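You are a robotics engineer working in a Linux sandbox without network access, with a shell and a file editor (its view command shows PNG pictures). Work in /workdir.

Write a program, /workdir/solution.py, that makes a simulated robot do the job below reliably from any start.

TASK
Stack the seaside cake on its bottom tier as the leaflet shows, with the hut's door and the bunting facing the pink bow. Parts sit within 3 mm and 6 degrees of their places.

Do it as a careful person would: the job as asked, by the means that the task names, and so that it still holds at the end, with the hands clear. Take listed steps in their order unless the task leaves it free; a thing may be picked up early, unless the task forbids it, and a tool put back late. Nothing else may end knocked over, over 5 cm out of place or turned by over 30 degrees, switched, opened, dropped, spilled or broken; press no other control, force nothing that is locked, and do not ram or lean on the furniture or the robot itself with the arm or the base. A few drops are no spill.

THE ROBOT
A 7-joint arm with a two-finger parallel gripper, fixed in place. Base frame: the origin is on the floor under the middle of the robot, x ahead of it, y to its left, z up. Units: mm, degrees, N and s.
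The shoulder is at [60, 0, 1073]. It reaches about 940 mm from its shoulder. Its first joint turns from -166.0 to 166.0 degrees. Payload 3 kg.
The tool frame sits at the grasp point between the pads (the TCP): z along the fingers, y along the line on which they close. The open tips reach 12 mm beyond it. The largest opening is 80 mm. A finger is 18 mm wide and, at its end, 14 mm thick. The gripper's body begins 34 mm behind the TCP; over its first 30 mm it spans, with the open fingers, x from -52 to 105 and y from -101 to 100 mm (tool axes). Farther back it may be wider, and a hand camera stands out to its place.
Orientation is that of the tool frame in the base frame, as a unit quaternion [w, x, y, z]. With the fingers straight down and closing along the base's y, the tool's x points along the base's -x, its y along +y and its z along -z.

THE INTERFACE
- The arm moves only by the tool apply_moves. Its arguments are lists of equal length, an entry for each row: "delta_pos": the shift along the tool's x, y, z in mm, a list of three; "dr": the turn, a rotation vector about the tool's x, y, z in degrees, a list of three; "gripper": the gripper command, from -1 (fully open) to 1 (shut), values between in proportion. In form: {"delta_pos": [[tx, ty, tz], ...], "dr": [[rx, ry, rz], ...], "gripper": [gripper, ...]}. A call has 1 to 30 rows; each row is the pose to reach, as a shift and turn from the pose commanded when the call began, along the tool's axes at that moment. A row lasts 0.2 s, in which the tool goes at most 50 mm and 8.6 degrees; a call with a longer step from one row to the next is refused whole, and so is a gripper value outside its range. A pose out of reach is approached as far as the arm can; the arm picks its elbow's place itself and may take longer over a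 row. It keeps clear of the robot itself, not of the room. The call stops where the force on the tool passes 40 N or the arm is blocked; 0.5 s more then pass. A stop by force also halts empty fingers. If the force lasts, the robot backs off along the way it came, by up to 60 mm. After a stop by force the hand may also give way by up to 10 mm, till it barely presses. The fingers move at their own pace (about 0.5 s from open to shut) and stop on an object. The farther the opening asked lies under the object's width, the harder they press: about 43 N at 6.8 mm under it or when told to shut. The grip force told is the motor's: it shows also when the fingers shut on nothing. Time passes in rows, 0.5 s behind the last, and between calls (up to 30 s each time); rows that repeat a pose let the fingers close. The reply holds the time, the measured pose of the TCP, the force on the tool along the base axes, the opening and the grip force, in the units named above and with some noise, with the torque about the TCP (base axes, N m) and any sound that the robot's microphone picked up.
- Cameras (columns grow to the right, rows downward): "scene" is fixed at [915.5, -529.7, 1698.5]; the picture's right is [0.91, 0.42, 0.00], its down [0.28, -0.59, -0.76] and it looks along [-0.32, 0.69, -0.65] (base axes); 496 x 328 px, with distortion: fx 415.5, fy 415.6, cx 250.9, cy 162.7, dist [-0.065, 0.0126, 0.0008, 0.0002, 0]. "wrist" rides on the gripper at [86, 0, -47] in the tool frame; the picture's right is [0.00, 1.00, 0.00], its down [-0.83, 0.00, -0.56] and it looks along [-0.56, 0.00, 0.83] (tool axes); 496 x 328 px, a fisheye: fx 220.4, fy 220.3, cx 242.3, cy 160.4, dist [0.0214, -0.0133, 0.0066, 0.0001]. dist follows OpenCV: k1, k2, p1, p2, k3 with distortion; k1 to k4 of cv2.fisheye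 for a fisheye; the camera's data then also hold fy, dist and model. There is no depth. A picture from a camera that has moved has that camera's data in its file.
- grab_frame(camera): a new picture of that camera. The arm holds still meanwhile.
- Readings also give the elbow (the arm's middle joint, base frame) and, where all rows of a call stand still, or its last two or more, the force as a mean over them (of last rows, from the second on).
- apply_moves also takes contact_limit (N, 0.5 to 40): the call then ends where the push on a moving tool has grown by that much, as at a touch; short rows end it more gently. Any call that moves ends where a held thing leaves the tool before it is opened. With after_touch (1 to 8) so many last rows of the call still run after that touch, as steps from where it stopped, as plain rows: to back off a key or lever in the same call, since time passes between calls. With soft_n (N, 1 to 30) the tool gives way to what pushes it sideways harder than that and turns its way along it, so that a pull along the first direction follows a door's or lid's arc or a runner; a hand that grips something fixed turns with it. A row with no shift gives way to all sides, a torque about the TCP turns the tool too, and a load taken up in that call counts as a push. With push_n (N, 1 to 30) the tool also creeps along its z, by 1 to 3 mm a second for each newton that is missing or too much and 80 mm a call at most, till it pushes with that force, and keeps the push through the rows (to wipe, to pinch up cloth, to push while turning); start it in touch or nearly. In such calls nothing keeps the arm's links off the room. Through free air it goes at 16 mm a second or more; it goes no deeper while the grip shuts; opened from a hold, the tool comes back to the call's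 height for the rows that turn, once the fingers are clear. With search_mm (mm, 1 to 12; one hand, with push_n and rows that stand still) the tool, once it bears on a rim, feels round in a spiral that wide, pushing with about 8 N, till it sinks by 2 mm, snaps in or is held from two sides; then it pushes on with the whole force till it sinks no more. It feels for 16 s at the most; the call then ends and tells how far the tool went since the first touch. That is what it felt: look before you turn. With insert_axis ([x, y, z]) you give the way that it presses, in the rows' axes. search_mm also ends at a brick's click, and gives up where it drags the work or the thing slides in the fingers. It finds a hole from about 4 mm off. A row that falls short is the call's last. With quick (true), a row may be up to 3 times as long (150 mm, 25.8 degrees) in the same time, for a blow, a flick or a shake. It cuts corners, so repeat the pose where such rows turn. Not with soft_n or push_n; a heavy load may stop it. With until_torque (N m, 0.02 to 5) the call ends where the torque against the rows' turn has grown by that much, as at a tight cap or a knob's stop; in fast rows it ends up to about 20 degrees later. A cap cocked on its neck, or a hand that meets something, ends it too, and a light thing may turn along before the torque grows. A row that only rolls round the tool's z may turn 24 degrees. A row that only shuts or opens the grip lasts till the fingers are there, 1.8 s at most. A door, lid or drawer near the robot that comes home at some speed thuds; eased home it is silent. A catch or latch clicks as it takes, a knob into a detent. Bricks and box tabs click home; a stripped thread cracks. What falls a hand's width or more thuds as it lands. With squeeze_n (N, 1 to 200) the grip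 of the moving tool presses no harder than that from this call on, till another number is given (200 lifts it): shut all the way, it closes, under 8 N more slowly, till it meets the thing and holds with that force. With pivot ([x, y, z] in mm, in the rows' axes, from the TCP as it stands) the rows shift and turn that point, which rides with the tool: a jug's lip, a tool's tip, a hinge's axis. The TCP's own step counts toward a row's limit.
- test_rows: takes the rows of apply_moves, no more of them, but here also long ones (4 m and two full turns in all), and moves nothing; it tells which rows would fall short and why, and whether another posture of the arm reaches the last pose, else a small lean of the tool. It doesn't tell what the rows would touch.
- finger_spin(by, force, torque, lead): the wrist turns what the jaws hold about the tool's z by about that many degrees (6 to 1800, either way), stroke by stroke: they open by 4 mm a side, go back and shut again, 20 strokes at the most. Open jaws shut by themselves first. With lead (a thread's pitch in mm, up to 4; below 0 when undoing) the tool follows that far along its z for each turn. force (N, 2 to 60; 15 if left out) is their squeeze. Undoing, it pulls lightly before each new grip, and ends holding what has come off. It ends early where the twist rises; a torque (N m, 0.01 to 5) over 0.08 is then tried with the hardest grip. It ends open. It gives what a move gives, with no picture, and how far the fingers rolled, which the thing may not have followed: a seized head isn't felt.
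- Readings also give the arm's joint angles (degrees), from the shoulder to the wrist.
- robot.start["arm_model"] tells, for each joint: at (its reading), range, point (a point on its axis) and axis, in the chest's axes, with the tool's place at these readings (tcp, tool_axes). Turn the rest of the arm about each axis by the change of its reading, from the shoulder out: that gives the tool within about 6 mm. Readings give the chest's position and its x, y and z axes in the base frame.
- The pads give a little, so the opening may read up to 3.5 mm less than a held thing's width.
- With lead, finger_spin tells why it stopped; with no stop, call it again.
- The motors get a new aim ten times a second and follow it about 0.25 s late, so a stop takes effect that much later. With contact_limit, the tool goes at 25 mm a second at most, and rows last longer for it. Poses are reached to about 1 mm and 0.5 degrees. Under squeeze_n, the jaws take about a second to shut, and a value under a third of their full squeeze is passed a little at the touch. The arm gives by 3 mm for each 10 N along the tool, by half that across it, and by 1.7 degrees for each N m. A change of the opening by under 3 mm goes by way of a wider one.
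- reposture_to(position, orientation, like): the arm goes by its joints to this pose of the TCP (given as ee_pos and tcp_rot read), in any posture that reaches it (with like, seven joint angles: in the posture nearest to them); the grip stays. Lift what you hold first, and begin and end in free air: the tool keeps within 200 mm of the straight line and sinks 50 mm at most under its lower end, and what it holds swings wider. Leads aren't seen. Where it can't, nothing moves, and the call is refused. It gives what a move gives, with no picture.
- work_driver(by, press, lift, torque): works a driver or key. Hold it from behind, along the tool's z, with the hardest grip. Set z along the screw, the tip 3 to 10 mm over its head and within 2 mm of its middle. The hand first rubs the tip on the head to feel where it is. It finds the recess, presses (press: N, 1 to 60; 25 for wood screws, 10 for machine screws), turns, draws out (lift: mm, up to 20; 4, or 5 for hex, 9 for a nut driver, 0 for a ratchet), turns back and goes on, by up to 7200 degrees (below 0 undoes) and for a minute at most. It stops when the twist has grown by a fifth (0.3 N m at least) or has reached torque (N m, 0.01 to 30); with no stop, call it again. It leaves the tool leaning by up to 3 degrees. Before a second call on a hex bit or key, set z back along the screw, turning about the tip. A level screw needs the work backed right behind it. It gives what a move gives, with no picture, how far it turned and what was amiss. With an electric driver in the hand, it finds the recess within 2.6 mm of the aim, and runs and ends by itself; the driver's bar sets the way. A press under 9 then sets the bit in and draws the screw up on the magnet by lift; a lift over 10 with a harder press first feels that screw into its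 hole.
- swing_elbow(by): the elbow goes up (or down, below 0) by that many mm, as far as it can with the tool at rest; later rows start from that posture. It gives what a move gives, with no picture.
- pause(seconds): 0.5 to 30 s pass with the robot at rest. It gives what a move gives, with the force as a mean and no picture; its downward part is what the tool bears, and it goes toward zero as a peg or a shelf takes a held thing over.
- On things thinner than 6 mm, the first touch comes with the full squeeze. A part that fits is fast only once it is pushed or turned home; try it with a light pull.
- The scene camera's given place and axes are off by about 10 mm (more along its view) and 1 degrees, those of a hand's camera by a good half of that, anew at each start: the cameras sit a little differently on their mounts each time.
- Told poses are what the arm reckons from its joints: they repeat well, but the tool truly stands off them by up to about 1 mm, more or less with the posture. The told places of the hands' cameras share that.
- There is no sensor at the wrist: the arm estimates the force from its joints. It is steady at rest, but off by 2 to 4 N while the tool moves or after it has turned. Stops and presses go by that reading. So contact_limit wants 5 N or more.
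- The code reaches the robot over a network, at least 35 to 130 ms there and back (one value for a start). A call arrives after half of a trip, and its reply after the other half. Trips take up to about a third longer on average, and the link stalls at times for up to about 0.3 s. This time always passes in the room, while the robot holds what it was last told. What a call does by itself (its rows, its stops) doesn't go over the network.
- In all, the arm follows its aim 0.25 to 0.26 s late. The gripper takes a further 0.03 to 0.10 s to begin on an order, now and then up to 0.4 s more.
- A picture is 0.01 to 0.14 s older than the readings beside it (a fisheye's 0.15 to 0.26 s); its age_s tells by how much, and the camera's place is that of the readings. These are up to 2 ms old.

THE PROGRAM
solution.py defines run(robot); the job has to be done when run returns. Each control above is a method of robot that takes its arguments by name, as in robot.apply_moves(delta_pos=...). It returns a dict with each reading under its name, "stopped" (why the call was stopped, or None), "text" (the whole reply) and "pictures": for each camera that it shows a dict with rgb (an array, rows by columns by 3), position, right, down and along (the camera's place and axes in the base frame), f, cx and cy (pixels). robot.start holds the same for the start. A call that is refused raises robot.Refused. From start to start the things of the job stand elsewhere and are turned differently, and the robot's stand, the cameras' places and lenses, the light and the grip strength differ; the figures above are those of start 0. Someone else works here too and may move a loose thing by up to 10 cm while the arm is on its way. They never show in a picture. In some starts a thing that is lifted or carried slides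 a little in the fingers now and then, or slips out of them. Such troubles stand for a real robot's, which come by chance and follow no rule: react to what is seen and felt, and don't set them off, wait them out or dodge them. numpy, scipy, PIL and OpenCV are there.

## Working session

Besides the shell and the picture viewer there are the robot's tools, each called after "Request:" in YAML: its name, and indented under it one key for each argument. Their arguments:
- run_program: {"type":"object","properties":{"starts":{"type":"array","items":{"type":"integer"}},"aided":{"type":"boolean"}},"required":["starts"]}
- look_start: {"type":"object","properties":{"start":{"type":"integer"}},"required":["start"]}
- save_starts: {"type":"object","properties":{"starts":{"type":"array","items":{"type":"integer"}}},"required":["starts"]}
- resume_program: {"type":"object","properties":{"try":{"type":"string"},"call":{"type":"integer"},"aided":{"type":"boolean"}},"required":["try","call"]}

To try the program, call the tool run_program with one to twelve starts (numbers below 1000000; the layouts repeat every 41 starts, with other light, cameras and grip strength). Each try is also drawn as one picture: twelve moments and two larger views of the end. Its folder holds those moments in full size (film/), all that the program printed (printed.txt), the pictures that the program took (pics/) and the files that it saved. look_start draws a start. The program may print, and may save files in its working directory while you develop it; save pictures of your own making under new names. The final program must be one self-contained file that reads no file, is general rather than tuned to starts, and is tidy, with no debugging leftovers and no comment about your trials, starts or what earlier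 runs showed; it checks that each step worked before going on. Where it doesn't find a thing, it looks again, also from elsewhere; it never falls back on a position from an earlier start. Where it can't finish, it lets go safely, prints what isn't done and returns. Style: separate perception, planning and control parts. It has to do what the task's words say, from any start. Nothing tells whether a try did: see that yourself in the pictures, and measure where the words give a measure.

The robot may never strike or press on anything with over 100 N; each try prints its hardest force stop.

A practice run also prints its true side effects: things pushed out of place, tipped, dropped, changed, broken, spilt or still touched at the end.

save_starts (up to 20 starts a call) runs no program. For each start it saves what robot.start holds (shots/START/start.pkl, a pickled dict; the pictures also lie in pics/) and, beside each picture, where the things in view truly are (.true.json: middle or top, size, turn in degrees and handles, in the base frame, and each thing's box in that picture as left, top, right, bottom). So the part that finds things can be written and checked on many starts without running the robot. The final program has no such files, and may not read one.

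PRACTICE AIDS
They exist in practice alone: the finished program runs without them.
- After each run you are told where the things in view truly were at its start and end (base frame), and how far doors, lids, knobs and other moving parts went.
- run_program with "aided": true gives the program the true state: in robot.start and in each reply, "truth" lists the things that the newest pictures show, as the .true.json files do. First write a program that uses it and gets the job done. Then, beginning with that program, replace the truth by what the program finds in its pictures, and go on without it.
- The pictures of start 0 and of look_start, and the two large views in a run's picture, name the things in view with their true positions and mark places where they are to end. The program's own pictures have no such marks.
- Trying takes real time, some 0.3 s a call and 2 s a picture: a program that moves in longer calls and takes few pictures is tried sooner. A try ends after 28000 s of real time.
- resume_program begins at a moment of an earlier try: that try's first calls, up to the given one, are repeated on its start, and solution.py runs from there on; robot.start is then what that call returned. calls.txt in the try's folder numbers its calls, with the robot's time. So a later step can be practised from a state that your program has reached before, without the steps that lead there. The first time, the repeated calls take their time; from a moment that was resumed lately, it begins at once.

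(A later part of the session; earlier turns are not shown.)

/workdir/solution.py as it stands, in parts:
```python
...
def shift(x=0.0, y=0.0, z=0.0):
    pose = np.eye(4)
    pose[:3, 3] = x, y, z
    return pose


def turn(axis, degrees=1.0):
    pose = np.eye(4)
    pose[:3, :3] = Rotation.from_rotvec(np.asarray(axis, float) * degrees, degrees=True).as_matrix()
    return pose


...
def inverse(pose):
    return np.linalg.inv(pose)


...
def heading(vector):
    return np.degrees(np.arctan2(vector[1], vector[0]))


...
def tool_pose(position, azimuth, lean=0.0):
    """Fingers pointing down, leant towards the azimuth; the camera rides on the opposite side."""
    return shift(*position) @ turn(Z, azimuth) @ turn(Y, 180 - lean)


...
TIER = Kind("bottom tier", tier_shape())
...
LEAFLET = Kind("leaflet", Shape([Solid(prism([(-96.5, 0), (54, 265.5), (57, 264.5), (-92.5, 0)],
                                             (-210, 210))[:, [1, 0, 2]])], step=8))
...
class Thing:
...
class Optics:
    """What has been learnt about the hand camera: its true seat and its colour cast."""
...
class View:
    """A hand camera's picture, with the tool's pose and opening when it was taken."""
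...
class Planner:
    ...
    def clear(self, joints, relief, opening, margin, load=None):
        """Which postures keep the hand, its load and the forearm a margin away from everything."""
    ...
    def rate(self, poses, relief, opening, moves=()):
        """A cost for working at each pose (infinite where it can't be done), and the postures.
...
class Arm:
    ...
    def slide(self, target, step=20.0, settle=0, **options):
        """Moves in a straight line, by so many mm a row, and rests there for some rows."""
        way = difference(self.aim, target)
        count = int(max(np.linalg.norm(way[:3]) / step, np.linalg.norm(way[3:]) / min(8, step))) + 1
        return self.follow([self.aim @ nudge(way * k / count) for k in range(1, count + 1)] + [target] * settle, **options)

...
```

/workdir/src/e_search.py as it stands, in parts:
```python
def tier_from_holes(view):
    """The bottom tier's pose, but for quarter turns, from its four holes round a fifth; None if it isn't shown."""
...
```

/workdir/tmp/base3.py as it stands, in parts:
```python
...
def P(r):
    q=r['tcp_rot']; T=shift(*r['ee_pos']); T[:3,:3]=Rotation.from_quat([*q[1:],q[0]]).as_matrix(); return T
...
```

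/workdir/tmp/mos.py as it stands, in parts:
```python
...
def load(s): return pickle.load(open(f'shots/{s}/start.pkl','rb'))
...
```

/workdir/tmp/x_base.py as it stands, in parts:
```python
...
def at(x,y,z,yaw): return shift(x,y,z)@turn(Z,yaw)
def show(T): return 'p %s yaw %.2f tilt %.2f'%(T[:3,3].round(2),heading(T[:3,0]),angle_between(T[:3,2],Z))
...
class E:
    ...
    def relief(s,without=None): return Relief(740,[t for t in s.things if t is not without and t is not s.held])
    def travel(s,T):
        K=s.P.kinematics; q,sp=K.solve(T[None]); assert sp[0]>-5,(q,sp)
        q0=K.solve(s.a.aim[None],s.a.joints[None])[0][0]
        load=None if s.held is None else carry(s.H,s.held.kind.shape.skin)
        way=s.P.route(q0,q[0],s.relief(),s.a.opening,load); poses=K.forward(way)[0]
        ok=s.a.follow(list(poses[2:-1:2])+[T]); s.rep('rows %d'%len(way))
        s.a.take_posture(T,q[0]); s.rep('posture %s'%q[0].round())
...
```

```bash
cd /workdir; python3 tmp/tab.py | cut -c1-260 | head -41; python3 - <<'E'
import pickle
for n in range(0,40,2):
    s=pickle.load(open(f'/workdir/shots/{n}/start.pkl','rb')); print(n,s['ee_pos'],s['tcp_rot'],s['joint angles'])
E
```

```text
0 z 740.0 sh 1073.2 4 [283. 488.] -45.0 tie(463,381,y-54) pla(376,641,y-116) top(795,256,y84) hut(583,85,y121) bal(680,351,y-107) arc(658,185,y-45,t2)
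1 z 740.0 sh 1073.0 4 [354. 417.] -45.0 tie(595,303,y-55) pla(491,564,y140) top(908,234,y46) hut(380,269,y98) bal(736,-36,y-107) arc(729,114,y-45,t2)
2 z 740.0 sh 1073.0 4 [ 71. 629.] -45.0 tie(315,569,y-39) pla(232,798,y-126) top(545,420,y-149) hut(386,190,y120) bal(461,649,y-66) arc(446,326,y-45,t2)
3 z 740.0 sh 1072.9 4 [  5. 545.] 0.0 tie(209,578,y-11) pla(-34,695,y4) top(385,813,y127) hut(600,487,y3) bal(397,606,y27) arc(485,596,y0,t2)
4 z 740.0 sh 1072.8 4 [318. 453.] -45.0 tie(517,326,y160) pla(340,644,y-148) top(796,205,y-50) hut(732,435,y-21) bal(805,335,y152) arc(694,149,y-45,t2)
5 z 740.0 sh 1073.1 4 [445. 545.] -90.0 tie(541,343,y-99) pla(597,603,y170) top(681,129,y-34) hut(364,389,y133) bal(574,186,y98) arc(496,65,y-90,t2)
6 z 740.0 sh 1073.1 4 [141. 559.] -45.0 tie(335,441,y-144) pla(238,728,y-113) top(578,530,y-62) hut(670,275,y-40) bal(546,123,y-120) arc(517,255,y-45,t2)
7 z 740.0 sh 1073.1 4 [353. 276.] -45.0 tie(610,169,y-149) pla(472,412,y62) top(866,69,y113) hut(853,-155,y154) bal(810,-193,y-123,t70) arc(729,-27,y-45,t2)
8 z 740.0 sh 1072.9 4 [283. 417.] -45.0 tie(503,261,y-133) pla(432,520,y-106) top(731,331,y134) hut(707,21,y24) bal(523,21,y171) arc(658,114,y-45,t2)
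9 z 740.0 sh 1073.0 4 [318. 453.] -45.0 tie(564,377,y159) pla(410,647,y24) top(894,284,y68) hut(470,205,y102) bal(791,45,y59) arc(694,150,y-45,t2)
10 z 740.0 sh 1072.9 4 [318. 382.] -45.0 tie(523,207,y137) pla(484,459,y-40) top(811,299,y-6) hut(643,339,y-125) bal(856,25,y-45) arc(694,79,y-45,t2)
11 z 740.0 sh 1073.0 4 [424. 417.] -45.0 tie(636,285,y-48) pla(460,603,y-72) top(910,222,y100) hut(666,55,y85) bal(761,-21,y88) arc(800,114,y-45,t2)
12 z 740.0 sh 1073.0 4 [141. 629.] -45.0 tie(374,551,y-45) pla(208,815,y-145) top(603,490,y-14) hut(336,377,y160) bal(628,273,y147) arc(517,326,y-45,t2)
13 z 740.0 sh 1073.1 4 [ 55. 495.] 0.0 tie(271,627,y-8) pla(28,683,y6) top(616,656,y118) hut(685,504,y-33) bal(327,455,y29) arc(535,546,y0,t2)
14 z 740.0 sh 1073.0 4 [-45. 495.] 0.0 tie(194,609,y-101) pla(-84,662,y115) top(403,759,y15) hut(469,399,y152) bal(635,556,y-77,t93) arc(435,546,y0,t2)
15 z 740.0 sh 1072.9 4 [283. 488.] -45.0 tie(514,364,y-31) pla(405,623,y-17) top(796,232,y152) hut(540,136,y138) bal(747,501,y109) arc(658,185,y-45,t2)
16 z 740.0 sh 1073.0 4 [247. 453.] -45.0 tie(458,324,y44) pla(355,567,y-40) top(733,284,y-149) hut(690,6,y-37) bal(516,178,y82) arc(623,149,y-45,t2)
17 z 740.0 sh 1072.9 4 [318. 382.] -45.0 tie(528,313,y-38) pla(383,557,y100) top(733,217,y-126) hut(617,-24,y80) bal(492,106,y127) arc(694,79,y-45,t2)
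18 z 740.0 sh 1073.0 4 [354. 488.] -45.0 tie(618,359,y148) pla(369,684,y119) top(860,289,y142) hut(494,222,y178) bal(778,205,y29) arc(729,185,y-45,t2)
19 z 740.0 sh 1073.0 4 [283. 417.] -45.0 tie(409,244,y-119) pla(385,547,y-39) top(834,236,y-116) hut(617,353,y28) bal(580,6,y-73) arc(658,114,y-45,t2)
20 z 740.0 sh 1073.2 4 [  5. 545.] 0.0 tie(236,600,y-46) pla(-127,721,y-27) top(493,739,y-21) hut(618,601,y-79) bal(441,526,y-1,t3) arc(485,596,y0,t2)
21 z 740.0 sh 1073.2 4 [247. 453.] -45.0 tie(470,373,y158) pla(343,598,y140) top(774,115,y135) hut(650,241,y179) bal(731,-19,y31,t70) arc(623,150,y-45,t2)
22 z 740.0 sh 1072.8 4 [283. 417.] -45.0 tie(543,309,y154) pla(385,543,y-39) top(791,149,y173) hut(621,-48,y160) bal(782,2,y-125) arc(658,114,y-45,t2)
23 z 740.0 sh 1073.1 4 [  5. 545.] 0.0 tie(220,600,y90) pla(-70,701,y-69) top(448,799,y110) hut(405,451,y17) bal(256,757,y-64) arc(485,596,y0,t2)
24 z 740.0 sh 1073.1 4 [283. 417.] -45.0 tie(506,368,y-129) pla(335,594,y56) top(732,259,y4) hut(346,224,y-63) bal(788,79,y-177) arc(658,114,y-45,t2)
25 z 740.0 sh 1073.1 4 [  5. 595.] 0.0 tie(225,666,y0) pla(-4,785,y92) top(411,752,y166) hut(439,477,y106,t83) bal(291,515,y-50) arc(485,646,y0,t2)
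26 z 740.0 sh 1072.9 4 [495. 595.] -90.0 tie(596,367,y-90) pla(677,572,y90) top(751,116,y43) hut(647,-5,y22) bal(418,273,y68) arc(546,115,y-90,t2)
27 z 740.0 sh 1072.9 4 [  5. 445.] 0.0 tie(207,587,y94) pla(-40,611,y116) top(529,648,y-176) hut(239,388,y5) bal(433,576,y-168) arc(485,496,y0,t2)
28 z 740.0 sh 1073.0 4 [  5. 545.] 0.0 tie(220,685,y174) pla(-4,754,y2) top(514,754,y158) hut(628,658,y26) bal(531,452,y0) arc(485,596,y0,t2)
29 z 740.0 sh 1073.0 4 [  5. 495.] 0.0 tie(216,510,y61) pla(-39,676,y179) top(382,750,y130) hut(423,403,y102) bal(518,399,y-138) arc(485,546,y0,t2)
30 z 740.0 sh 1073.0 4 [-45. 495.] 0.0 tie(191,539,y-28) pla(-190,642,y-86) top(331,782,y-51) hut(571,554,y-47,t86) bal(590,474,y89,t70) arc(435,546,y0,t2)
31 z 740.0 sh 1073.0 4 [424. 417.] -45.0 tie(679,322,y111) pla(519,561,y127) top(919,218,y-60) hut(914,14,y142) bal(530,177,y40) arc(800,114,y-45,t2)
32 z 740.0 sh 1072.9 4 [353. 488.] -45.0 tie(561,362,y67) pla(398,682,y162) top(812,247,y-48) hut(771,455,y-159) bal(700,41,y19) arc(729,185,y-45,t2)
33 z 740.0 sh 1073.1 4 [318. 453.] -45.0 tie(542,378,y-35) pla(419,582,y145) top(804,414,y-148) hut(506,148,y6) bal(376,318,y55) arc(694,149,y-45,t2)
34 z 740.0 sh 1073.0 4 [-45. 495.] 0.0 tie(150,653,y178) pla(-93,688,y-80) top(424,730,y-17) hut(547,404,y67) bal(543,552,y-83) arc(435,546,y0,t2)
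35 z 740.0 sh 1073.0 4 [ 70. 629.] -45.0 tie(311,553,y-55) pla(152,788,y32) top(587,348,y126) hut(403,181,y99) bal(603,535,y35) arc(446,326,y-45,t2)
36 z 740.0 sh 1072.9 4 [389. 382.] -45.0 tie(549,267,y-52) pla(445,531,y38) top(922,192,y-112) hut(810,298,y53) bal(660,21,y-152) arc(765,79,y-45,t2)
37 z 740.0 sh 1073.0 4 [353. 417.] -45.0 tie(498,284,y62) pla(435,583,y53) top(883,335,y168) hut(617,148,y-30) bal(805,107,y-112) arc(729,114,y-45,t2)
38 z 740.0 sh 1073.0 4 [-45. 545.] 0.0 tie(232,652,y35) pla(-62,712,y2) top(576,628,y-77) hut(435,452,y93) bal(311,467,y-29) arc(435,596,y0,t2)
39 z 740.0 sh 1073.0 4 [283. 488.] -45.0 tie(486,391,y-36) pla(382,648,y55) top(802,282,y159) hut(590,293,y14,t86) bal(491,139,y-98) arc(658,185,y-45,t2)
{('bottom tier', (218.0, 218.0, 80.0)), ('separator plate', (141.0, 141.0, 47.0)), ('leaflet', (420.0, 193.0, 265.0)), ('top tier', (98.0, 98.0, 112.0)), ('beach hut', (45.0, 36.0, 70.0)), ('beach ball', (28.0, 26.0, 45.0)), ('cake pillar', (26.0, 26.0, 115.0)
0 [390.6, -15.5, 1096.6] [0.0, -0.001, 1.0, 0.0] [1.7, -41.0, -3.8, 152.2, -2.7, 68.9, -0.3]
2 [81.8, 528.8, 1030.0] [0.0, -0.002, 1.0, 0.0] [84.7, -0.6, 2.9, 125.6, 0.0, 54.9, 87.4]
4 [170.8, 359.2, 1065.0] [0.0, 0.0, 1.0, 0.0] [72.6, -30.2, 0.3, 149.4, 0.1, 60.7, 72.7]
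6 [169.2, 474.4, 1068.7] [0.0, 0.0, 1.0, 0.0] [76.5, -10.1, 0.5, 130.4, 0.1, 59.7, 76.9]
8 [399.5, 94.7, 1074.8] [0.0, 0.0, 1.0, 0.0] [15.3, -35.5, 0.3, 151.8, 0.2, 63.6, 15.4]
10 [449.6, 57.0, 1105.1] [0.0, 0.001, 1.0, 0.0] [7.1, -28.6, 1.1, 142.2, 0.6, 66.5, 7.9]
12 [163.6, 386.0, 1095.5] [-0.001, 0.001, 1.0, 0.001] [73.7, -27.2, 1.1, 142.4, 0.6, 64.7, 74.5]
14 [442.0, 330.6, 1105.0] [0.0, -0.001, 1.0, 0.0] [40.7, -8.7, 0.2, 123.5, 0.0, 65.2, 40.8]
16 [355.6, 432.5, 1085.1] [0.0, 0.0, 1.0, 0.0] [55.2, -4.6, 0.5, 121.9, 0.1, 62.7, 55.7]
18 [449.6, 86.8, 1020.4] [0.0, 0.0, 1.0, 0.0] [11.3, -22.3, 1.3, 149.9, 0.6, 52.4, 12.1]
20 [-23.0, 558.4, 1019.4] [0.0, 0.0, 1.0, 0.0] [109.4, 6.0, -11.3, 119.1, 1.4, 55.0, 97.4]
22 [429.6, 180.9, 1094.3] [0.0, 0.0, 1.0, 0.0] [25.1, -24.9, 0.9, 140.7, 0.4, 64.2, 25.7]
24 [309.8, 432.2, 1105.5] [0.0, 0.0, 1.0, 0.0] [59.3, -9.7, 0.7, 124.4, 0.1, 65.3, 59.9]
26 [179.3, 438.9, 1033.4] [0.0, 0.0, 1.0, 0.0] [74.2, -13.3, 0.6, 139.3, 0.2, 53.9, 74.7]
28 [201.3, 343.8, 1080.0] [0.0, -0.001, 1.0, 0.0] [66.7, -31.9, 0.9, 148.4, 0.5, 63.5, 67.2]
30 [-12.3, 485.5, 1065.1] [0.0, 0.001, 1.0, 0.002] [33.8, -19.8, 60.7, 129.5, 19.6, 61.7, 83.6]
32 [399.9, -63.9, 1059.4] [0.0, -0.001, 1.0, 0.0] [-9.2, -36.0, -1.4, 154.5, -1.0, 61.5, -9.9]
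34 [184.3, 355.7, 1042.3] [0.0, 0.0, 1.0, 0.0] [69.2, -28.5, 1.5, 151.6, 0.8, 56.9, 70.0]
36 [177.2, 434.1, 1017.2] [0.0, -0.001, 1.0, 0.0] [74.3, -12.8, 0.6, 141.5, 0.2, 51.4, 74.7]
38 [360.5, 176.3, 1108.8] [0.0, 0.0, 1.0, 0.0] [29.2, -37.7, 1.0, 148.3, 0.7, 69.4, 29.8]
```

```bash
cd /workdir; cat > tmp/x9.py <<'E'
def viewpoint(mount, target, azimuth, lean, distance):
    pose = tool_pose((0, 0, 0), azimuth, lean)
    camera = pose @ mount
    return shift(*(target - distance * camera[:3, 2] - camera[:3, 3])) @ pose
def run(robot):
    e=E(robot,[]); e.O=Optics(); a=e.a; e.rep=lambda t:None; sh=e.P.kinematics.shoulder; truth={}
    def note(r):
        for t in r.get('truth',[]): truth[(t['name'],tuple(t['centre']))]=t
    note(robot.start)
    def snap(tag):
        r=robot.grab_frame(camera='wrist'); note(r); p=r['pictures']['wrist']; e.log.append((tag,p,a.pose,a.opening)); return View(p,a.pose,a.opening,e.O)
    def over(az):
        T=tool_pose(sh+400*turn(Z,az)[:3,0]+60*Z,az); e.travel(T); a.slide(T,settle=1); return snap('over')
    a.slide(shift(z=max(0,sh[2]+60-a.aim[2,3]))@a.aim)
    tier=tier_from_holes(View(robot.start['pictures']['wrist'],Pose0(robot.start),80,e.O)); az0=heading(a.pose[:3,3]-sh)
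    for off in (0,-45,45):
        if tier is None: tier=tier_from_holes(over(az0+off))
    az=heading(tier[:3,3]-sh); print('tier',show(tier),az,az0)
    for off in (-42,-14,14,42)[::1 if az0<az else -1]: v=over(az+off)
    mount=inverse(v.tool)@v.told
    lf=[t for t in truth.values() if t['name']=='leaflet'][0]; e.things=[Thing(LEAFLET,at(*lf['centre'][:2],740,lf['yaw'])),Thing(TIER,tier)]
    for off,lean,d in ((0,0,300),(-100,0,200),(-50,-20,240),(0,15,220),(50,-20,240),(100,0,200),(0,-30,200)):
        for k in (1,1.2,1.5):
            T=viewpoint(mount,tier[:3,3]+80*Z,az+off,lean,d*k); c,q=e.P.rate(T[None],e.relief(),80)
            if np.isfinite(c[0]) and e.P.clear(q,e.relief(),80,25)[0]:
                e.travel(T); a.slide(T,settle=1); snap('cal'); print(off,lean,d*k,q.round()); break
    pickle.dump(e.log,open('log.pkl','wb')); pickle.dump(list(truth.values()),open('truth.pkl','wb')); print('t',a.reading['t'])
def Pose0(r):
    q=r['tcp_rot']; T=shift(*r['ee_pos']); T[:3,:3]=Rotation.from_quat([*q[1:],q[0]]).as_matrix(); return T
E
cat src/[a-g]_*.py tmp/x_base.py tmp/x9.py > solution.py; python3 -c "import solution"
```

```text
(no output)
```

Request:
run_program:
  starts: [0,1,2,3,7,9,14,20,25,30,31,39]
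  aided: true

```text
start 0: the program crashed; ended at 16 s after 17 calls; force stops 0; side effects: none; picture: runs/016_start0/film.png
truly, at the start (base frame, mm): bottom tier middle [463.0, 381.0, 780.0], turned -54.0 degrees; cake pillar middle [237.0, 488.0, 801.0], turned -45.0 degrees; cake pillar middle [283.0, 443.0, 801.0], turned -45.0 degrees; cake pillar middle [283.0, 533.0, 801.0], turned -45.0 degrees; cake pillar middle [328.0, 488.0, 801.0], turned -45.0 degrees; separator plate middle [376.0, 641.0, 763.0], turned -116.0 degrees; top tier middle [795.0, 256.0, 796.0], turned 84.0 degrees; beach hut middle [583.0, 85.0, 775.0], turned 121.0 degrees; beach ball middle [680.0, 351.0, 762.0], turned -107.0 degrees; bunting arch middle [658.0, 185.0, 799.0], turned -45.0 degrees
truly, at the end (base frame, mm): bottom tier middle [463.0, 381.0, 780.0], turned -54.0 degrees; cake pillar middle [237.0, 488.0, 801.0], turned -45.0 degrees; cake pillar middle [283.0, 443.0, 801.0], turned -45.0 degrees; cake pillar middle [283.0, 533.0, 801.0], turned -45.0 degrees; cake pillar middle [328.0, 488.0, 801.0], turned -45.0 degrees; separator plate middle [376.0, 641.0, 763.0], turned -116.0 degrees; top tier middle [795.0, 256.0, 796.0], turned 84.0 degrees; beach hut middle [583.0, 85.0, 775.0], turned 121.0 degrees; beach ball middle [680.0, 351.0, 762.0], turned -107.0 degrees; bunting arch middle [658.0, 185.0, 799.0], turned -45.0 degrees
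tier p [450.5  380.82 744.77] yaw 36.83 tilt 0.61 44.286537832776986 -2.724696128715252
Traceback (most recent call last):
  File "solution.py", line 900, in run
    lf=[t for t in truth.values() if t['name']=='leaflet'][0]; e.things=[Thing(LEAFLET,at(*lf['centre'][:2],740,lf['yaw'])),Thing(TIER,tier)]
       ~~~~~~~~~~~~~~~~~~~~~~~~~~~~~~~~~~~~~~~~~~~~~~~~~~~^^^
IndexError: list index out of range

start 1: the program crashed; ended at 17 s after 17 calls; force stops 0; side effects: none; picture: runs/016_start1/film.png
truly, at the start (base frame, mm): bottom tier middle [595.0, 303.0, 780.0], turned -55.0 degrees; cake pillar middle [308.0, 417.0, 801.0], turned -45.0 degrees; cake pillar middle [354.0, 372.0, 801.0], turned -45.0 degrees; cake pillar middle [354.0, 462.0, 801.0], turned -45.0 degrees; cake pillar middle [399.0, 417.0, 801.0], turned -45.0 degrees; separator plate middle [491.0, 564.0, 763.0], turned 140.0 degrees; top tier middle [908.0, 234.0, 796.0], turned 46.0 degrees; beach hut middle [380.0, 269.0, 775.0], turned 98.0 degrees; beach ball middle [736.0, -36.0, 762.0], turned -107.0 degrees; bunting arch middle [729.0, 114.0, 799.0], turned -45.0 degrees
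truly, at the end (base frame, mm): bottom tier middle [595.0, 303.0, 780.0], turned -55.0 degrees; cake pillar middle [308.0, 417.0, 801.0], turned -45.0 degrees; cake pillar middle [354.0, 372.0, 801.0], turned -45.0 degrees; cake pillar middle [354.0, 462.0, 801.0], turned -45.0 degrees; cake pillar middle [399.0, 417.0, 801.0], turned -45.0 degrees; separator plate middle [491.0, 564.0, 763.0], turned 140.0 degrees; top tier middle [908.0, 234.0, 796.0], turned 46.0 degrees; beach hut middle [380.0, 269.0, 775.0], turned 98.0 degrees; bunting arch middle [729.0, 114.0, 799.0], turned -45.0 degrees
tier p [587.89 299.47 748.74] yaw 35.45 tilt 0.21 29.565071771735088 2.5401618233168133
Traceback (most recent call last):
  File "solution.py", line 900, in run
    lf=[t for t in truth.values() if t['name']=='leaflet'][0]; e.things=[Thing(LEAFLET,at(*lf['centre'][:2],740,lf['yaw'])),Thing(TIER,tier)]
       ~~~~~~~~~~~~~~~~~~~~~~~~~~~~~~~~~~~~~~~~~~~~~~~~~~~^^^
IndexError: list index out of range

start 2: the program crashed; ended at 19 s after 17 calls; force stops 0; side effects: none; picture: runs/016_start2/film.png
truly, at the start (base frame, mm): bottom tier middle [315.0, 569.0, 780.0], turned -39.0 degrees; cake pillar middle [25.0, 629.0, 801.0], turned -45.0 degrees; cake pillar middle [71.0, 584.0, 801.0], turned -45.0 degrees; cake pillar middle [71.0, 675.0, 801.0], turned -45.0 degrees; cake pillar middle [116.0, 629.0, 801.0], turned -45.0 degrees; separator plate middle [232.0, 798.0, 763.0], turned -126.0 degrees; top tier middle [545.0, 420.0, 796.0], turned -149.0 degrees; beach hut middle [386.0, 190.0, 775.0], turned 120.0 degrees; beach ball middle [461.0, 649.0, 762.0], turned -66.0 degrees; bunting arch middle [446.0, 326.0, 799.0], turned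 -45.0 degrees
truly, at the end (base frame, mm): bottom tier middle [315.0, 569.0, 780.0], turned -39.0 degrees; cake pillar middle [25.0, 629.0, 801.0], turned -45.0 degrees; cake pillar middle [71.0, 584.0, 801.0], turned -45.0 degrees; cake pillar middle [71.0, 675.0, 801.0], turned -45.0 degrees; cake pillar middle [116.0, 629.0, 801.0], turned -45.0 degrees; separator plate middle [232.0, 798.0, 763.0], turned -126.0 degrees; top tier middle [545.0, 420.0, 796.0], turned -149.0 degrees; beach hut middle [386.0, 190.0, 775.0], turned 120.0 degrees; beach ball middle [461.0, 649.0, 762.0], turned -66.0 degrees; bunting arch middle [446.0, 326.0, 799.0], turned -45.0 degrees
tier p [309.99 570.1  755.47] yaw -38.59 tilt 0.24 66.31353586091743 87.61856106313179
Traceback (most recent call last):
  File "solution.py", line 900, in run
    lf=[t for t in truth.values() if t['name']=='leaflet'][0]; e.things=[Thing(LEAFLET,at(*lf['centre'][:2],740,lf['yaw'])),Thing(TIER,tier)]
       ~~~~~~~~~~~~~~~~~~~~~~~~~~~~~~~~~~~~~~~~~~~~~~~~~~~^^^
IndexError: list index out of range

start 3: the program crashed; ended at 22 s after 19 calls; force stops 0; side effects: none; picture: runs/016_start3/film.png
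truly, at the start (base frame, mm): bottom tier middle [209.0, 578.0, 780.0], turned -11.0 degrees; cake pillar middle [-27.0, 513.0, 801.0], turned 0.0 degrees; cake pillar middle [37.0, 513.0, 801.0], turned 0.0 degrees; cake pillar middle [-27.0, 577.0, 801.0], turned 0.0 degrees; cake pillar middle [37.0, 577.0, 801.0], turned 0.0 degrees; separator plate middle [-34.0, 695.0, 763.0], turned 4.0 degrees; top tier middle [385.0, 813.0, 796.0], turned 127.0 degrees; beach hut middle [600.0, 487.0, 775.0], turned 3.0 degrees; beach ball middle [397.0, 606.0, 762.0], turned 27.0 degrees; bunting arch middle [485.0, 596.0, 799.0], turned 0.0 degrees
truly, at the end (base frame, mm): bottom tier middle [209.0, 578.0, 780.0], turned -11.0 degrees; cake pillar middle [-27.0, 513.0, 801.0], turned 0.0 degrees; cake pillar middle [37.0, 513.0, 801.0], turned 0.0 degrees; cake pillar middle [-27.0, 577.0, 801.0], turned 0.0 degrees; cake pillar middle [37.0, 577.0, 801.0], turned 0.0 degrees; separator plate middle [-34.0, 695.0, 763.0], turned 4.0 degrees; top tier middle [385.0, 813.0, 796.0], turned 127.0 degrees; beach hut middle [600.0, 487.0, 775.0], turned 3.0 degrees; beach ball middle [397.0, 606.0, 762.0], turned 27.0 degrees; bunting arch middle [485.0, 596.0, 799.0], turned 0.0 degrees
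tier p [217.52 576.79 748.23] yaw -11.50 tilt 0.46 74.72545776032524 53.51693310356118
Traceback (most recent call last):
  File "solution.py", line 898, in run
    for off in (-42,-14,14,42)[::1 if az0<az else -1]: v=over(az+off)
                                                         ~~~~^^^^^^^^
  File "solution.py", line 892, in over
    T=tool_pose(sh+400*turn(Z,az)[:3,0]+60*Z,az); e.travel(T); a.slide(T,settle=1); return snap('over')
                                                  ~~~~~~~~^^^
  File "solution.py", line 828, in travel
    s.a.take_posture(T,q[0]); s.rep('posture %s'%q[0].round())
    ~~~~~~~~~~~~~~~~^^^^^^^^
  File "solution.py", line 799, in take_posture
    self.reading = self.robot.reposture_to(position=target[:3, 3].tolist(), orientation=[w, x, y, z],
                   ~~~~~~~~~~~~~~~~~~~~~~~^^^^^^^^^^^^^^^^^^^^^^^^^^^^^^^^^^^^^^^^^^^^^^^^^^^^^^^^^^^
Refused: it found no way there; nothing moved

start 7: the program crashed; ended at 18 s after 17 calls; force stops 0; side effects: none; picture: runs/016_start7/film.png
truly, at the start (base frame, mm): bottom tier middle [610.0, 169.0, 780.0], turned -149.0 degrees; cake pillar middle [308.0, 276.0, 801.0], turned -45.0 degrees; cake pillar middle [353.0, 231.0, 801.0], turned -45.0 degrees; cake pillar middle [353.0, 321.0, 801.0], turned -45.0 degrees; cake pillar middle [399.0, 276.0, 801.0], turned -45.0 degrees; separator plate middle [472.0, 412.0, 763.0], turned 62.0 degrees; top tier middle [866.0, 69.0, 796.0], turned 113.0 degrees; beach hut middle [853.0, -155.0, 775.0], turned 154.0 degrees; beach ball middle [810.0, -193.0, 750.0], turned -123.0 degrees; bunting arch middle [729.0, -27.0, 799.0], turned -45.0 degrees
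truly, at the end (base frame, mm): bottom tier middle [610.0, 169.0, 780.0], turned -149.0 degrees; cake pillar middle [308.0, 276.0, 801.0], turned -45.0 degrees; cake pillar middle [353.0, 231.0, 801.0], turned -45.0 degrees; cake pillar middle [353.0, 321.0, 801.0], turned -45.0 degrees; cake pillar middle [399.0, 276.0, 801.0], turned -45.0 degrees; separator plate middle [472.0, 412.0, 763.0], turned 62.0 degrees; top tier middle [866.0, 69.0, 796.0], turned 113.0 degrees; beach hut middle [853.0, -155.0, 775.0], turned 154.0 degrees; beach ball middle [810.0, -193.0, 750.0], turned -123.0 degrees; bunting arch middle [729.0, -27.0, 799.0], turned -45.0 degrees
tier p [617.1  159.23 738.42] yaw 29.86 tilt 0.78 15.95798340096487 34.35989438964135
Traceback (most recent call last):
  File "solution.py", line 900, in run
    lf=[t for t in truth.values() if t['name']=='leaflet'][0]; e.things=[Thing(LEAFLET,at(*lf['centre'][:2],740,lf['yaw'])),Thing(TIER,tier)]
       ~~~~~~~~~~~~~~~~~~~~~~~~~~~~~~~~~~~~~~~~~~~~~~~~~~~^^^
IndexError: list index out of range

start 9: the program crashed; ended at 18 s after 17 calls; force stops 0; side effects: none; picture: runs/016_start9/film.png
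truly, at the start (base frame, mm): bottom tier middle [564.0, 377.0, 780.0], turned 159.0 degrees; cake pillar middle [273.0, 453.0, 801.0], turned -45.0 degrees; cake pillar middle [318.0, 407.0, 801.0], turned -45.0 degrees; cake pillar middle [318.0, 498.0, 801.0], turned -45.0 degrees; cake pillar middle [363.0, 453.0, 801.0], turned -45.0 degrees; separator plate middle [410.0, 647.0, 763.0], turned 24.0 degrees; top tier middle [894.0, 284.0, 796.0], turned 68.0 degrees; beach hut middle [470.0, 205.0, 775.0], turned 102.0 degrees; beach ball middle [791.0, 45.0, 762.0], turned 59.0 degrees; bunting arch middle [694.0, 150.0, 799.0], turned -45.0 degrees
truly, at the end (base frame, mm): bottom tier middle [564.0, 377.0, 780.0], turned 159.0 degrees; cake pillar middle [273.0, 453.0, 801.0], turned -45.0 degrees; cake pillar middle [318.0, 407.0, 801.0], turned -45.0 degrees; cake pillar middle [318.0, 498.0, 801.0], turned -45.0 degrees; cake pillar middle [363.0, 453.0, 801.0], turned -45.0 degrees; separator plate middle [410.0, 647.0, 763.0], turned 24.0 degrees; top tier middle [894.0, 284.0, 796.0], turned 68.0 degrees; beach hut middle [470.0, 205.0, 775.0], turned 102.0 degrees; beach ball middle [791.0, 45.0, 762.0], turned 59.0 degrees; bunting arch middle [694.0, 150.0, 799.0], turned -45.0 degrees
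tier p [555.01 374.1  737.77] yaw -21.39 tilt 0.37 37.08162226416376 32.14864411133922
Traceback (most recent call last):
  File "solution.py", line 900, in run
    lf=[t for t in truth.values() if t['name']=='leaflet'][0]; e.things=[Thing(LEAFLET,at(*lf['centre'][:2],740,lf['yaw'])),Thing(TIER,tier)]
       ~~~~~~~~~~~~~~~~~~~~~~~~~~~~~~~~~~~~~~~~~~~~~~~~~~~^^^
IndexError: list index out of range

start 14: the program crashed; ended at 20 s after 19 calls; force stops 0; side effects: none; picture: runs/016_start14/film.png
truly, at the start (base frame, mm): bottom tier middle [194.0, 609.0, 780.0], turned -101.0 degrees; cake pillar middle [-77.0, 463.0, 801.0], turned 0.0 degrees; cake pillar middle [-13.0, 463.0, 801.0], turned 0.0 degrees; cake pillar middle [-77.0, 527.0, 801.0], turned 0.0 degrees; cake pillar middle [-13.0, 527.0, 801.0], turned 0.0 degrees; separator plate middle [-84.0, 662.0, 763.0], turned 115.0 degrees; top tier middle [403.0, 759.0, 796.0], turned 15.0 degrees; beach hut middle [469.0, 399.0, 775.0], turned 152.0 degrees; beach ball middle [635.0, 556.0, 753.0], turned -77.0 degrees; bunting arch middle [435.0, 546.0, 799.0], turned 0.0 degrees
truly, at the end (base frame, mm): bottom tier middle [194.0, 609.0, 780.0], turned -101.0 degrees; cake pillar middle [-77.0, 463.0, 801.0], turned 0.0 degrees; cake pillar middle [-13.0, 463.0, 801.0], turned 0.0 degrees; cake pillar middle [-77.0, 527.0, 801.0], turned 0.0 degrees; cake pillar middle [-13.0, 527.0, 801.0], turned 0.0 degrees; separator plate middle [-84.0, 662.0, 763.0], turned 115.0 degrees; top tier middle [403.0, 759.0, 796.0], turned 15.0 degrees; beach hut middle [469.0, 399.0, 775.0], turned 152.0 degrees; bunting arch middle [435.0, 546.0, 799.0], turned 0.0 degrees
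tier p [195.89 614.27 741.14] yaw -10.46 tilt 0.17 77.53494960158534 40.85375157757106
Traceback (most recent call last):
  File "solution.py", line 898, in run
    for off in (-42,-14,14,42)[::1 if az0<az else -1]: v=over(az+off)
                                                         ~~~~^^^^^^^^
  File "solution.py", line 892, in over
    T=tool_pose(sh+400*turn(Z,az)[:3,0]+60*Z,az); e.travel(T); a.slide(T,settle=1); return snap('over')
                                                  ~~~~~~~~^^^
  File "solution.py", line 828, in travel
    s.a.take_posture(T,q[0]); s.rep('posture %s'%q[0].round())
    ~~~~~~~~~~~~~~~~^^^^^^^^
  File "solution.py", line 799, in take_posture
    self.reading = self.robot.reposture_to(position=target[:3, 3].tolist(), orientation=[w, x, y, z],
                   ~~~~~~~~~~~~~~~~~~~~~~~^^^^^^^^^^^^^^^^^^^^^^^^^^^^^^^^^^^^^^^^^^^^^^^^^^^^^^^^^^^
Refused: it found no way there; nothing moved

start 20: the program crashed; ended at 7 s after 3 calls; force stops 0; side effects: none; picture: runs/016_start20/film.png
truly, at the start (base frame, mm): bottom tier middle [236.0, 600.0, 780.0], turned -46.0 degrees; cake pillar middle [-27.0, 513.0, 801.0], turned 0.0 degrees; cake pillar middle [37.0, 513.0, 801.0], turned 0.0 degrees; cake pillar middle [-27.0, 577.0, 801.0], turned 0.0 degrees; cake pillar middle [37.0, 577.0, 801.0], turned 0.0 degrees; separator plate middle [-127.0, 721.0, 763.0], turned -27.0 degrees; top tier middle [493.0, 739.0, 796.0], turned -21.0 degrees; beach hut middle [618.0, 601.0, 775.0], turned -79.0 degrees; beach ball middle [441.0, 526.0, 768.0], turned -1.0 degrees; bunting arch middle [485.0, 596.0, 799.0], turned 0.0 degrees; leaflet middle [-91.0, 947.0, 873.0], turned 1.0 degrees
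truly, at the end (base frame, mm): bottom tier middle [236.0, 600.0, 780.0], turned -46.0 degrees; cake pillar middle [-27.0, 513.0, 801.0], turned 0.0 degrees; cake pillar middle [37.0, 513.0, 801.0], turned 0.0 degrees; cake pillar middle [-27.0, 577.0, 801.0], turned 0.0 degrees; cake pillar middle [37.0, 577.0, 801.0], turned 0.0 degrees; separator plate middle [-127.0, 721.0, 763.0], turned -27.0 degrees; top tier middle [493.0, 739.0, 796.0], turned -21.0 degrees; beach hut middle [618.0, 601.0, 775.0], turned -79.0 degrees; beach ball middle [441.0, 526.0, 768.0], turned -1.0 degrees; bunting arch middle [485.0, 596.0, 799.0], turned 0.0 degrees
tier p [229.41 601.61 740.65] yaw 44.07 tilt 0.44 74.27331119812281 98.40725213733816
Traceback (most recent call last):
  File "solution.py", line 898, in run
    for off in (-42,-14,14,42)[::1 if az0<az else -1]: v=over(az+off)
                                                         ~~~~^^^^^^^^
  File "solution.py", line 892, in over
    T=tool_pose(sh+400*turn(Z,az)[:3,0]+60*Z,az); e.travel(T); a.slide(T,settle=1); return snap('over')
                                                  ~~~~~~~~^^^
  File "solution.py", line 828, in travel
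    s.a.take_posture(T,q[0]); s.rep('posture %s'%q[0].round())
    ~~~~~~~~~~~~~~~~^^^^^^^^
  File "solution.py", line 799, in take_posture
    self.reading = self.robot.reposture_to(position=target[:3, 3].tolist(), orientation=[w, x, y, z],
                   ~~~~~~~~~~~~~~~~~~~~~~~^^^^^^^^^^^^^^^^^^^^^^^^^^^^^^^^^^^^^^^^^^^^^^^^^^^^^^^^^^^
Refused: it found no way there; nothing moved

start 25: the program crashed; ended at 16 s after 11 calls; force stops 0; side effects: none; picture: runs/016_start25/film.png
truly, at the start (base frame, mm): bottom tier middle [225.0, 666.0, 780.0], turned 0.0 degrees; cake pillar middle [-27.0, 563.0, 801.0], turned 0.0 degrees; cake pillar middle [37.0, 563.0, 801.0], turned 0.0 degrees; cake pillar middle [-27.0, 627.0, 801.0], turned 0.0 degrees; cake pillar middle [37.0, 627.0, 801.0], turned 0.0 degrees; separator plate middle [-4.0, 785.0, 763.0], turned 92.0 degrees; top tier middle [411.0, 752.0, 796.0], turned 166.0 degrees; beach hut middle [439.0, 477.0, 760.0], turned 106.0 degrees; beach ball middle [291.0, 515.0, 762.0], turned -50.0 degrees; bunting arch middle [485.0, 646.0, 799.0], turned 0.0 degrees
truly, at the end (base frame, mm): bottom tier middle [225.0, 666.0, 780.0], turned 0.0 degrees; cake pillar middle [-27.0, 563.0, 801.0], turned 0.0 degrees; cake pillar middle [37.0, 563.0, 801.0], turned 0.0 degrees; cake pillar middle [-27.0, 627.0, 801.0], turned 0.0 degrees; cake pillar middle [37.0, 627.0, 801.0], turned 0.0 degrees; separator plate middle [-4.0, 785.0, 763.0], turned 92.0 degrees; top tier middle [411.0, 752.0, 796.0], turned 166.0 degrees; beach hut middle [439.0, 477.0, 760.0], turned 106.0 degrees; beach ball middle [291.0, 515.0, 762.0], turned -50.0 degrees; bunting arch middle [485.0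, 646.0, 799.0], turned 0.0 degrees
tier p [224.85 663.48 742.11] yaw 0.53 tilt 0.42 76.03658457908078 110.68668987537116
Traceback (most recent call last):
  File "solution.py", line 898, in run
    for off in (-42,-14,14,42)[::1 if az0<az else -1]: v=over(az+off)
                                                         ~~~~^^^^^^^^
  File "solution.py", line 892, in over
    T=tool_pose(sh+400*turn(Z,az)[:3,0]+60*Z,az); e.travel(T); a.slide(T,settle=1); return snap('over')
                                                  ~~~~~~~~^^^
  File "solution.py", line 828, in travel
    s.a.take_posture(T,q[0]); s.rep('posture %s'%q[0].round())
    ~~~~~~~~~~~~~~~~^^^^^^^^
  File "solution.py", line 799, in take_posture
    self.reading = self.robot.reposture_to(position=target[:3, 3].tolist(), orientation=[w, x, y, z],
                   ~~~~~~~~~~~~~~~~~~~~~~~^^^^^^^^^^^^^^^^^^^^^^^^^^^^^^^^^^^^^^^^^^^^^^^^^^^^^^^^^^^
Refused: it found no way there; nothing moved

start 30: the program crashed; ended at 8 s after 3 calls; force stops 0; side effects: none; picture: runs/016_start30/film.png
truly, at the start (base frame, mm): bottom tier middle [191.0, 539.0, 780.0], turned -28.0 degrees; cake pillar middle [-77.0, 463.0, 801.0], turned 0.0 degrees; cake pillar middle [-13.0, 463.0, 801.0], turned 0.0 degrees; cake pillar middle [-77.0, 527.0, 801.0], turned 0.0 degrees; cake pillar middle [-13.0, 527.0, 801.0], turned 0.0 degrees; separator plate middle [-190.0, 642.0, 763.0], turned -86.0 degrees; top tier middle [331.0, 782.0, 796.0], turned -51.0 degrees; beach hut middle [571.0, 554.0, 757.0], turned -47.0 degrees; beach ball middle [590.0, 474.0, 750.0], turned 89.0 degrees; bunting arch middle [435.0, 546.0, 799.0], turned 0.0 degrees
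truly, at the end (base frame, mm): bottom tier middle [191.0, 539.0, 780.0], turned -28.0 degrees; cake pillar middle [-77.0, 463.0, 801.0], turned 0.0 degrees; cake pillar middle [-13.0, 463.0, 801.0], turned 0.0 degrees; cake pillar middle [-77.0, 527.0, 801.0], turned 0.0 degrees; cake pillar middle [-13.0, 527.0, 801.0], turned 0.0 degrees; separator plate middle [-190.0, 642.0, 763.0], turned -86.0 degrees; top tier middle [331.0, 782.0, 796.0], turned -51.0 degrees; beach hut middle [571.0, 554.0, 757.0], turned -47.0 degrees; beach ball middle [590.0, 474.0, 750.0], turned 89.0 degrees; bunting arch middle [435.0, 546.0, 799.0], turned 0.0 degrees
tier p [191.92 533.73 741.46] yaw -28.57 tilt 0.35 76.12899035956664 98.4718817173871
Traceback (most recent call last):
  File "solution.py", line 898, in run
    for off in (-42,-14,14,42)[::1 if az0<az else -1]: v=over(az+off)
                                                         ~~~~^^^^^^^^
  File "solution.py", line 892, in over
    T=tool_pose(sh+400*turn(Z,az)[:3,0]+60*Z,az); e.travel(T); a.slide(T,settle=1); return snap('over')
                                                  ~~~~~~~~^^^
  File "solution.py", line 828, in travel
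    s.a.take_posture(T,q[0]); s.rep('posture %s'%q[0].round())
    ~~~~~~~~~~~~~~~~^^^^^^^^
  File "solution.py", line 799, in take_posture
    self.reading = self.robot.reposture_to(position=target[:3, 3].tolist(), orientation=[w, x, y, z],
                   ~~~~~~~~~~~~~~~~~~~~~~~^^^^^^^^^^^^^^^^^^^^^^^^^^^^^^^^^^^^^^^^^^^^^^^^^^^^^^^^^^^
Refused: it found no way there; nothing moved

start 31: the program crashed; ended at 18 s after 17 calls; force stops 0; side effects: none; picture: runs/016_start31/film.png
truly, at the start (base frame, mm): bottom tier middle [679.0, 322.0, 780.0], turned 111.0 degrees; cake pillar middle [379.0, 417.0, 801.0], turned -45.0 degrees; cake pillar middle [424.0, 372.0, 801.0], turned -45.0 degrees; cake pillar middle [424.0, 462.0, 801.0], turned -45.0 degrees; cake pillar middle [470.0, 417.0, 801.0], turned -45.0 degrees; separator plate middle [519.0, 561.0, 763.0], turned 127.0 degrees; top tier middle [919.0, 218.0, 796.0], turned -60.0 degrees; beach hut middle [914.0, 14.0, 775.0], turned 142.0 degrees; beach ball middle [530.0, 177.0, 762.0], turned 40.0 degrees; bunting arch middle [800.0, 114.0, 799.0], turned -45.0 degrees
truly, at the end (base frame, mm): bottom tier middle [679.0, 322.0, 780.0], turned 111.0 degrees; cake pillar middle [379.0, 417.0, 801.0], turned -45.0 degrees; cake pillar middle [424.0, 372.0, 801.0], turned -45.0 degrees; cake pillar middle [424.0, 462.0, 801.0], turned -45.0 degrees; cake pillar middle [470.0, 417.0, 801.0], turned -45.0 degrees; separator plate middle [519.0, 561.0, 763.0], turned 127.0 degrees; top tier middle [919.0, 218.0, 796.0], turned -60.0 degrees; beach hut middle [914.0, 14.0, 775.0], turned 142.0 degrees; beach ball middle [530.0, 177.0, 762.0], turned 40.0 degrees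; bunting arch middle [800.0, 114.0, 799.0], turned -45.0 degrees
tier p [671.92 323.4  748.03] yaw 20.84 tilt 0.28 27.84550279607253 26.59877441009553
Traceback (most recent call last):
  File "solution.py", line 900, in run
    lf=[t for t in truth.values() if t['name']=='leaflet'][0]; e.things=[Thing(LEAFLET,at(*lf['centre'][:2],740,lf['yaw'])),Thing(TIER,tier)]
       ~~~~~~~~~~~~~~~~~~~~~~~~~~~~~~~~~~~~~~~~~~~~~~~~~~~^^^
IndexError: list index out of range

start 39: the program crashed; ended at 19 s after 17 calls; force stops 0; side effects: none; picture: runs/016_start39/film.png
truly, at the start (base frame, mm): bottom tier middle [486.0, 391.0, 780.0], turned -36.0 degrees; cake pillar middle [238.0, 488.0, 801.0], turned -45.0 degrees; cake pillar middle [283.0, 443.0, 801.0], turned -45.0 degrees; cake pillar middle [283.0, 533.0, 801.0], turned -45.0 degrees; cake pillar middle [328.0, 488.0, 801.0], turned -45.0 degrees; separator plate middle [382.0, 648.0, 763.0], turned 55.0 degrees; top tier middle [802.0, 282.0, 796.0], turned 159.0 degrees; beach hut middle [590.0, 293.0, 757.0], turned 14.0 degrees; beach ball middle [491.0, 139.0, 762.0], turned -98.0 degrees; bunting arch middle [658.0, 185.0, 799.0], turned -45.0 degrees
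truly, at the end (base frame, mm): bottom tier middle [486.0, 391.0, 780.0], turned -36.0 degrees; cake pillar middle [238.0, 488.0, 801.0], turned -45.0 degrees; cake pillar middle [283.0, 443.0, 801.0], turned -45.0 degrees; cake pillar middle [283.0, 533.0, 801.0], turned -45.0 degrees; cake pillar middle [328.0, 488.0, 801.0], turned -45.0 degrees; separator plate middle [382.0, 648.0, 763.0], turned 55.0 degrees; top tier middle [802.0, 282.0, 796.0], turned 159.0 degrees; beach hut middle [590.0, 293.0, 757.0], turned 14.0 degrees; beach ball middle [491.0, 139.0, 762.0], turned -98.0 degrees; bunting arch middle [658.0, 185.0, 799.0], turned -45.0 degrees
tier p [480.03 392.79 740.49] yaw -35.68 tilt 0.82 43.07358625218551 60.24972653974282
Traceback (most recent call last):
  File "solution.py", line 900, in run
    lf=[t for t in truth.values() if t['name']=='leaflet'][0]; e.things=[Thing(LEAFLET,at(*lf['centre'][:2],740,lf['yaw'])),Thing(TIER,tier)]
       ~~~~~~~~~~~~~~~~~~~~~~~~~~~~~~~~~~~~~~~~~~~~~~~~~~~^^^
IndexError: list index out of range
```

```bash
cd /workdir; cat runs/016_start20/calls.txt runs/016_start25/calls.txt; ls runs/016_start25/film runs/016_start25/pics; python3 - <<'E'
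import cv2,numpy as np,glob
ims=[]
for s in (3,20,25,30):
    f=sorted(glob.glob(f'/workdir/runs/016_start{s}/film/*')); print(f[-3:])
    ims.append(cv2.resize(cv2.imread([x for x in f if 'end' not in x][-1]),(744,492)))
cv2.imwrite('/workdir/tmp/s.png',np.vstack([np.hstack(ims[:2]),np.hstack(ims[2:])]))
E
```

```text
1 1.8 s apply_moves
2 6.6 s apply_moves
1 1.4 s apply_moves
2 5.1 s apply_moves
3 5.9 s reposture_to
4 6.9 s apply_moves
5 6.9 s grab_frame
6 9.3 s apply_moves
7 10.7 s reposture_to
8 11.6 s apply_moves
9 11.7 s grab_frame
10 16.0 s apply_moves
runs/016_start25/film:
00_0s.png
01_0s.png
02_5s.png
03_5s.png
04_5s.png
05_11s.png
06_11s.png
07_16s.png
08_16s.png
09_16s.png
10_16s.png
11_16s.png

runs/016_start25/pics:
000_scene.json
000_scene.png
000_wrist.json
000_wrist.png
006_wrist.json
006_wrist.png
011_wrist.json
011_wrist.png
['/workdir/runs/016_start3/film/09_22s.png', '/workdir/runs/016_start3/film/10_22s.png', '/workdir/runs/016_start3/film/11_22s.png']
['/workdir/runs/016_start20/film/09_7s.png', '/workdir/runs/016_start20/film/10_7s.png', '/workdir/runs/016_start20/film/11_7s.png']
['/workdir/runs/016_start25/film/09_16s.png', '/workdir/runs/016_start25/film/10_16s.png', '/workdir/runs/016_start25/film/11_16s.png']
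['/workdir/runs/016_start30/film/09_8s.png', '/workdir/runs/016_start30/film/10_8s.png', '/workdir/runs/016_start30/film/11_8s.png']
```

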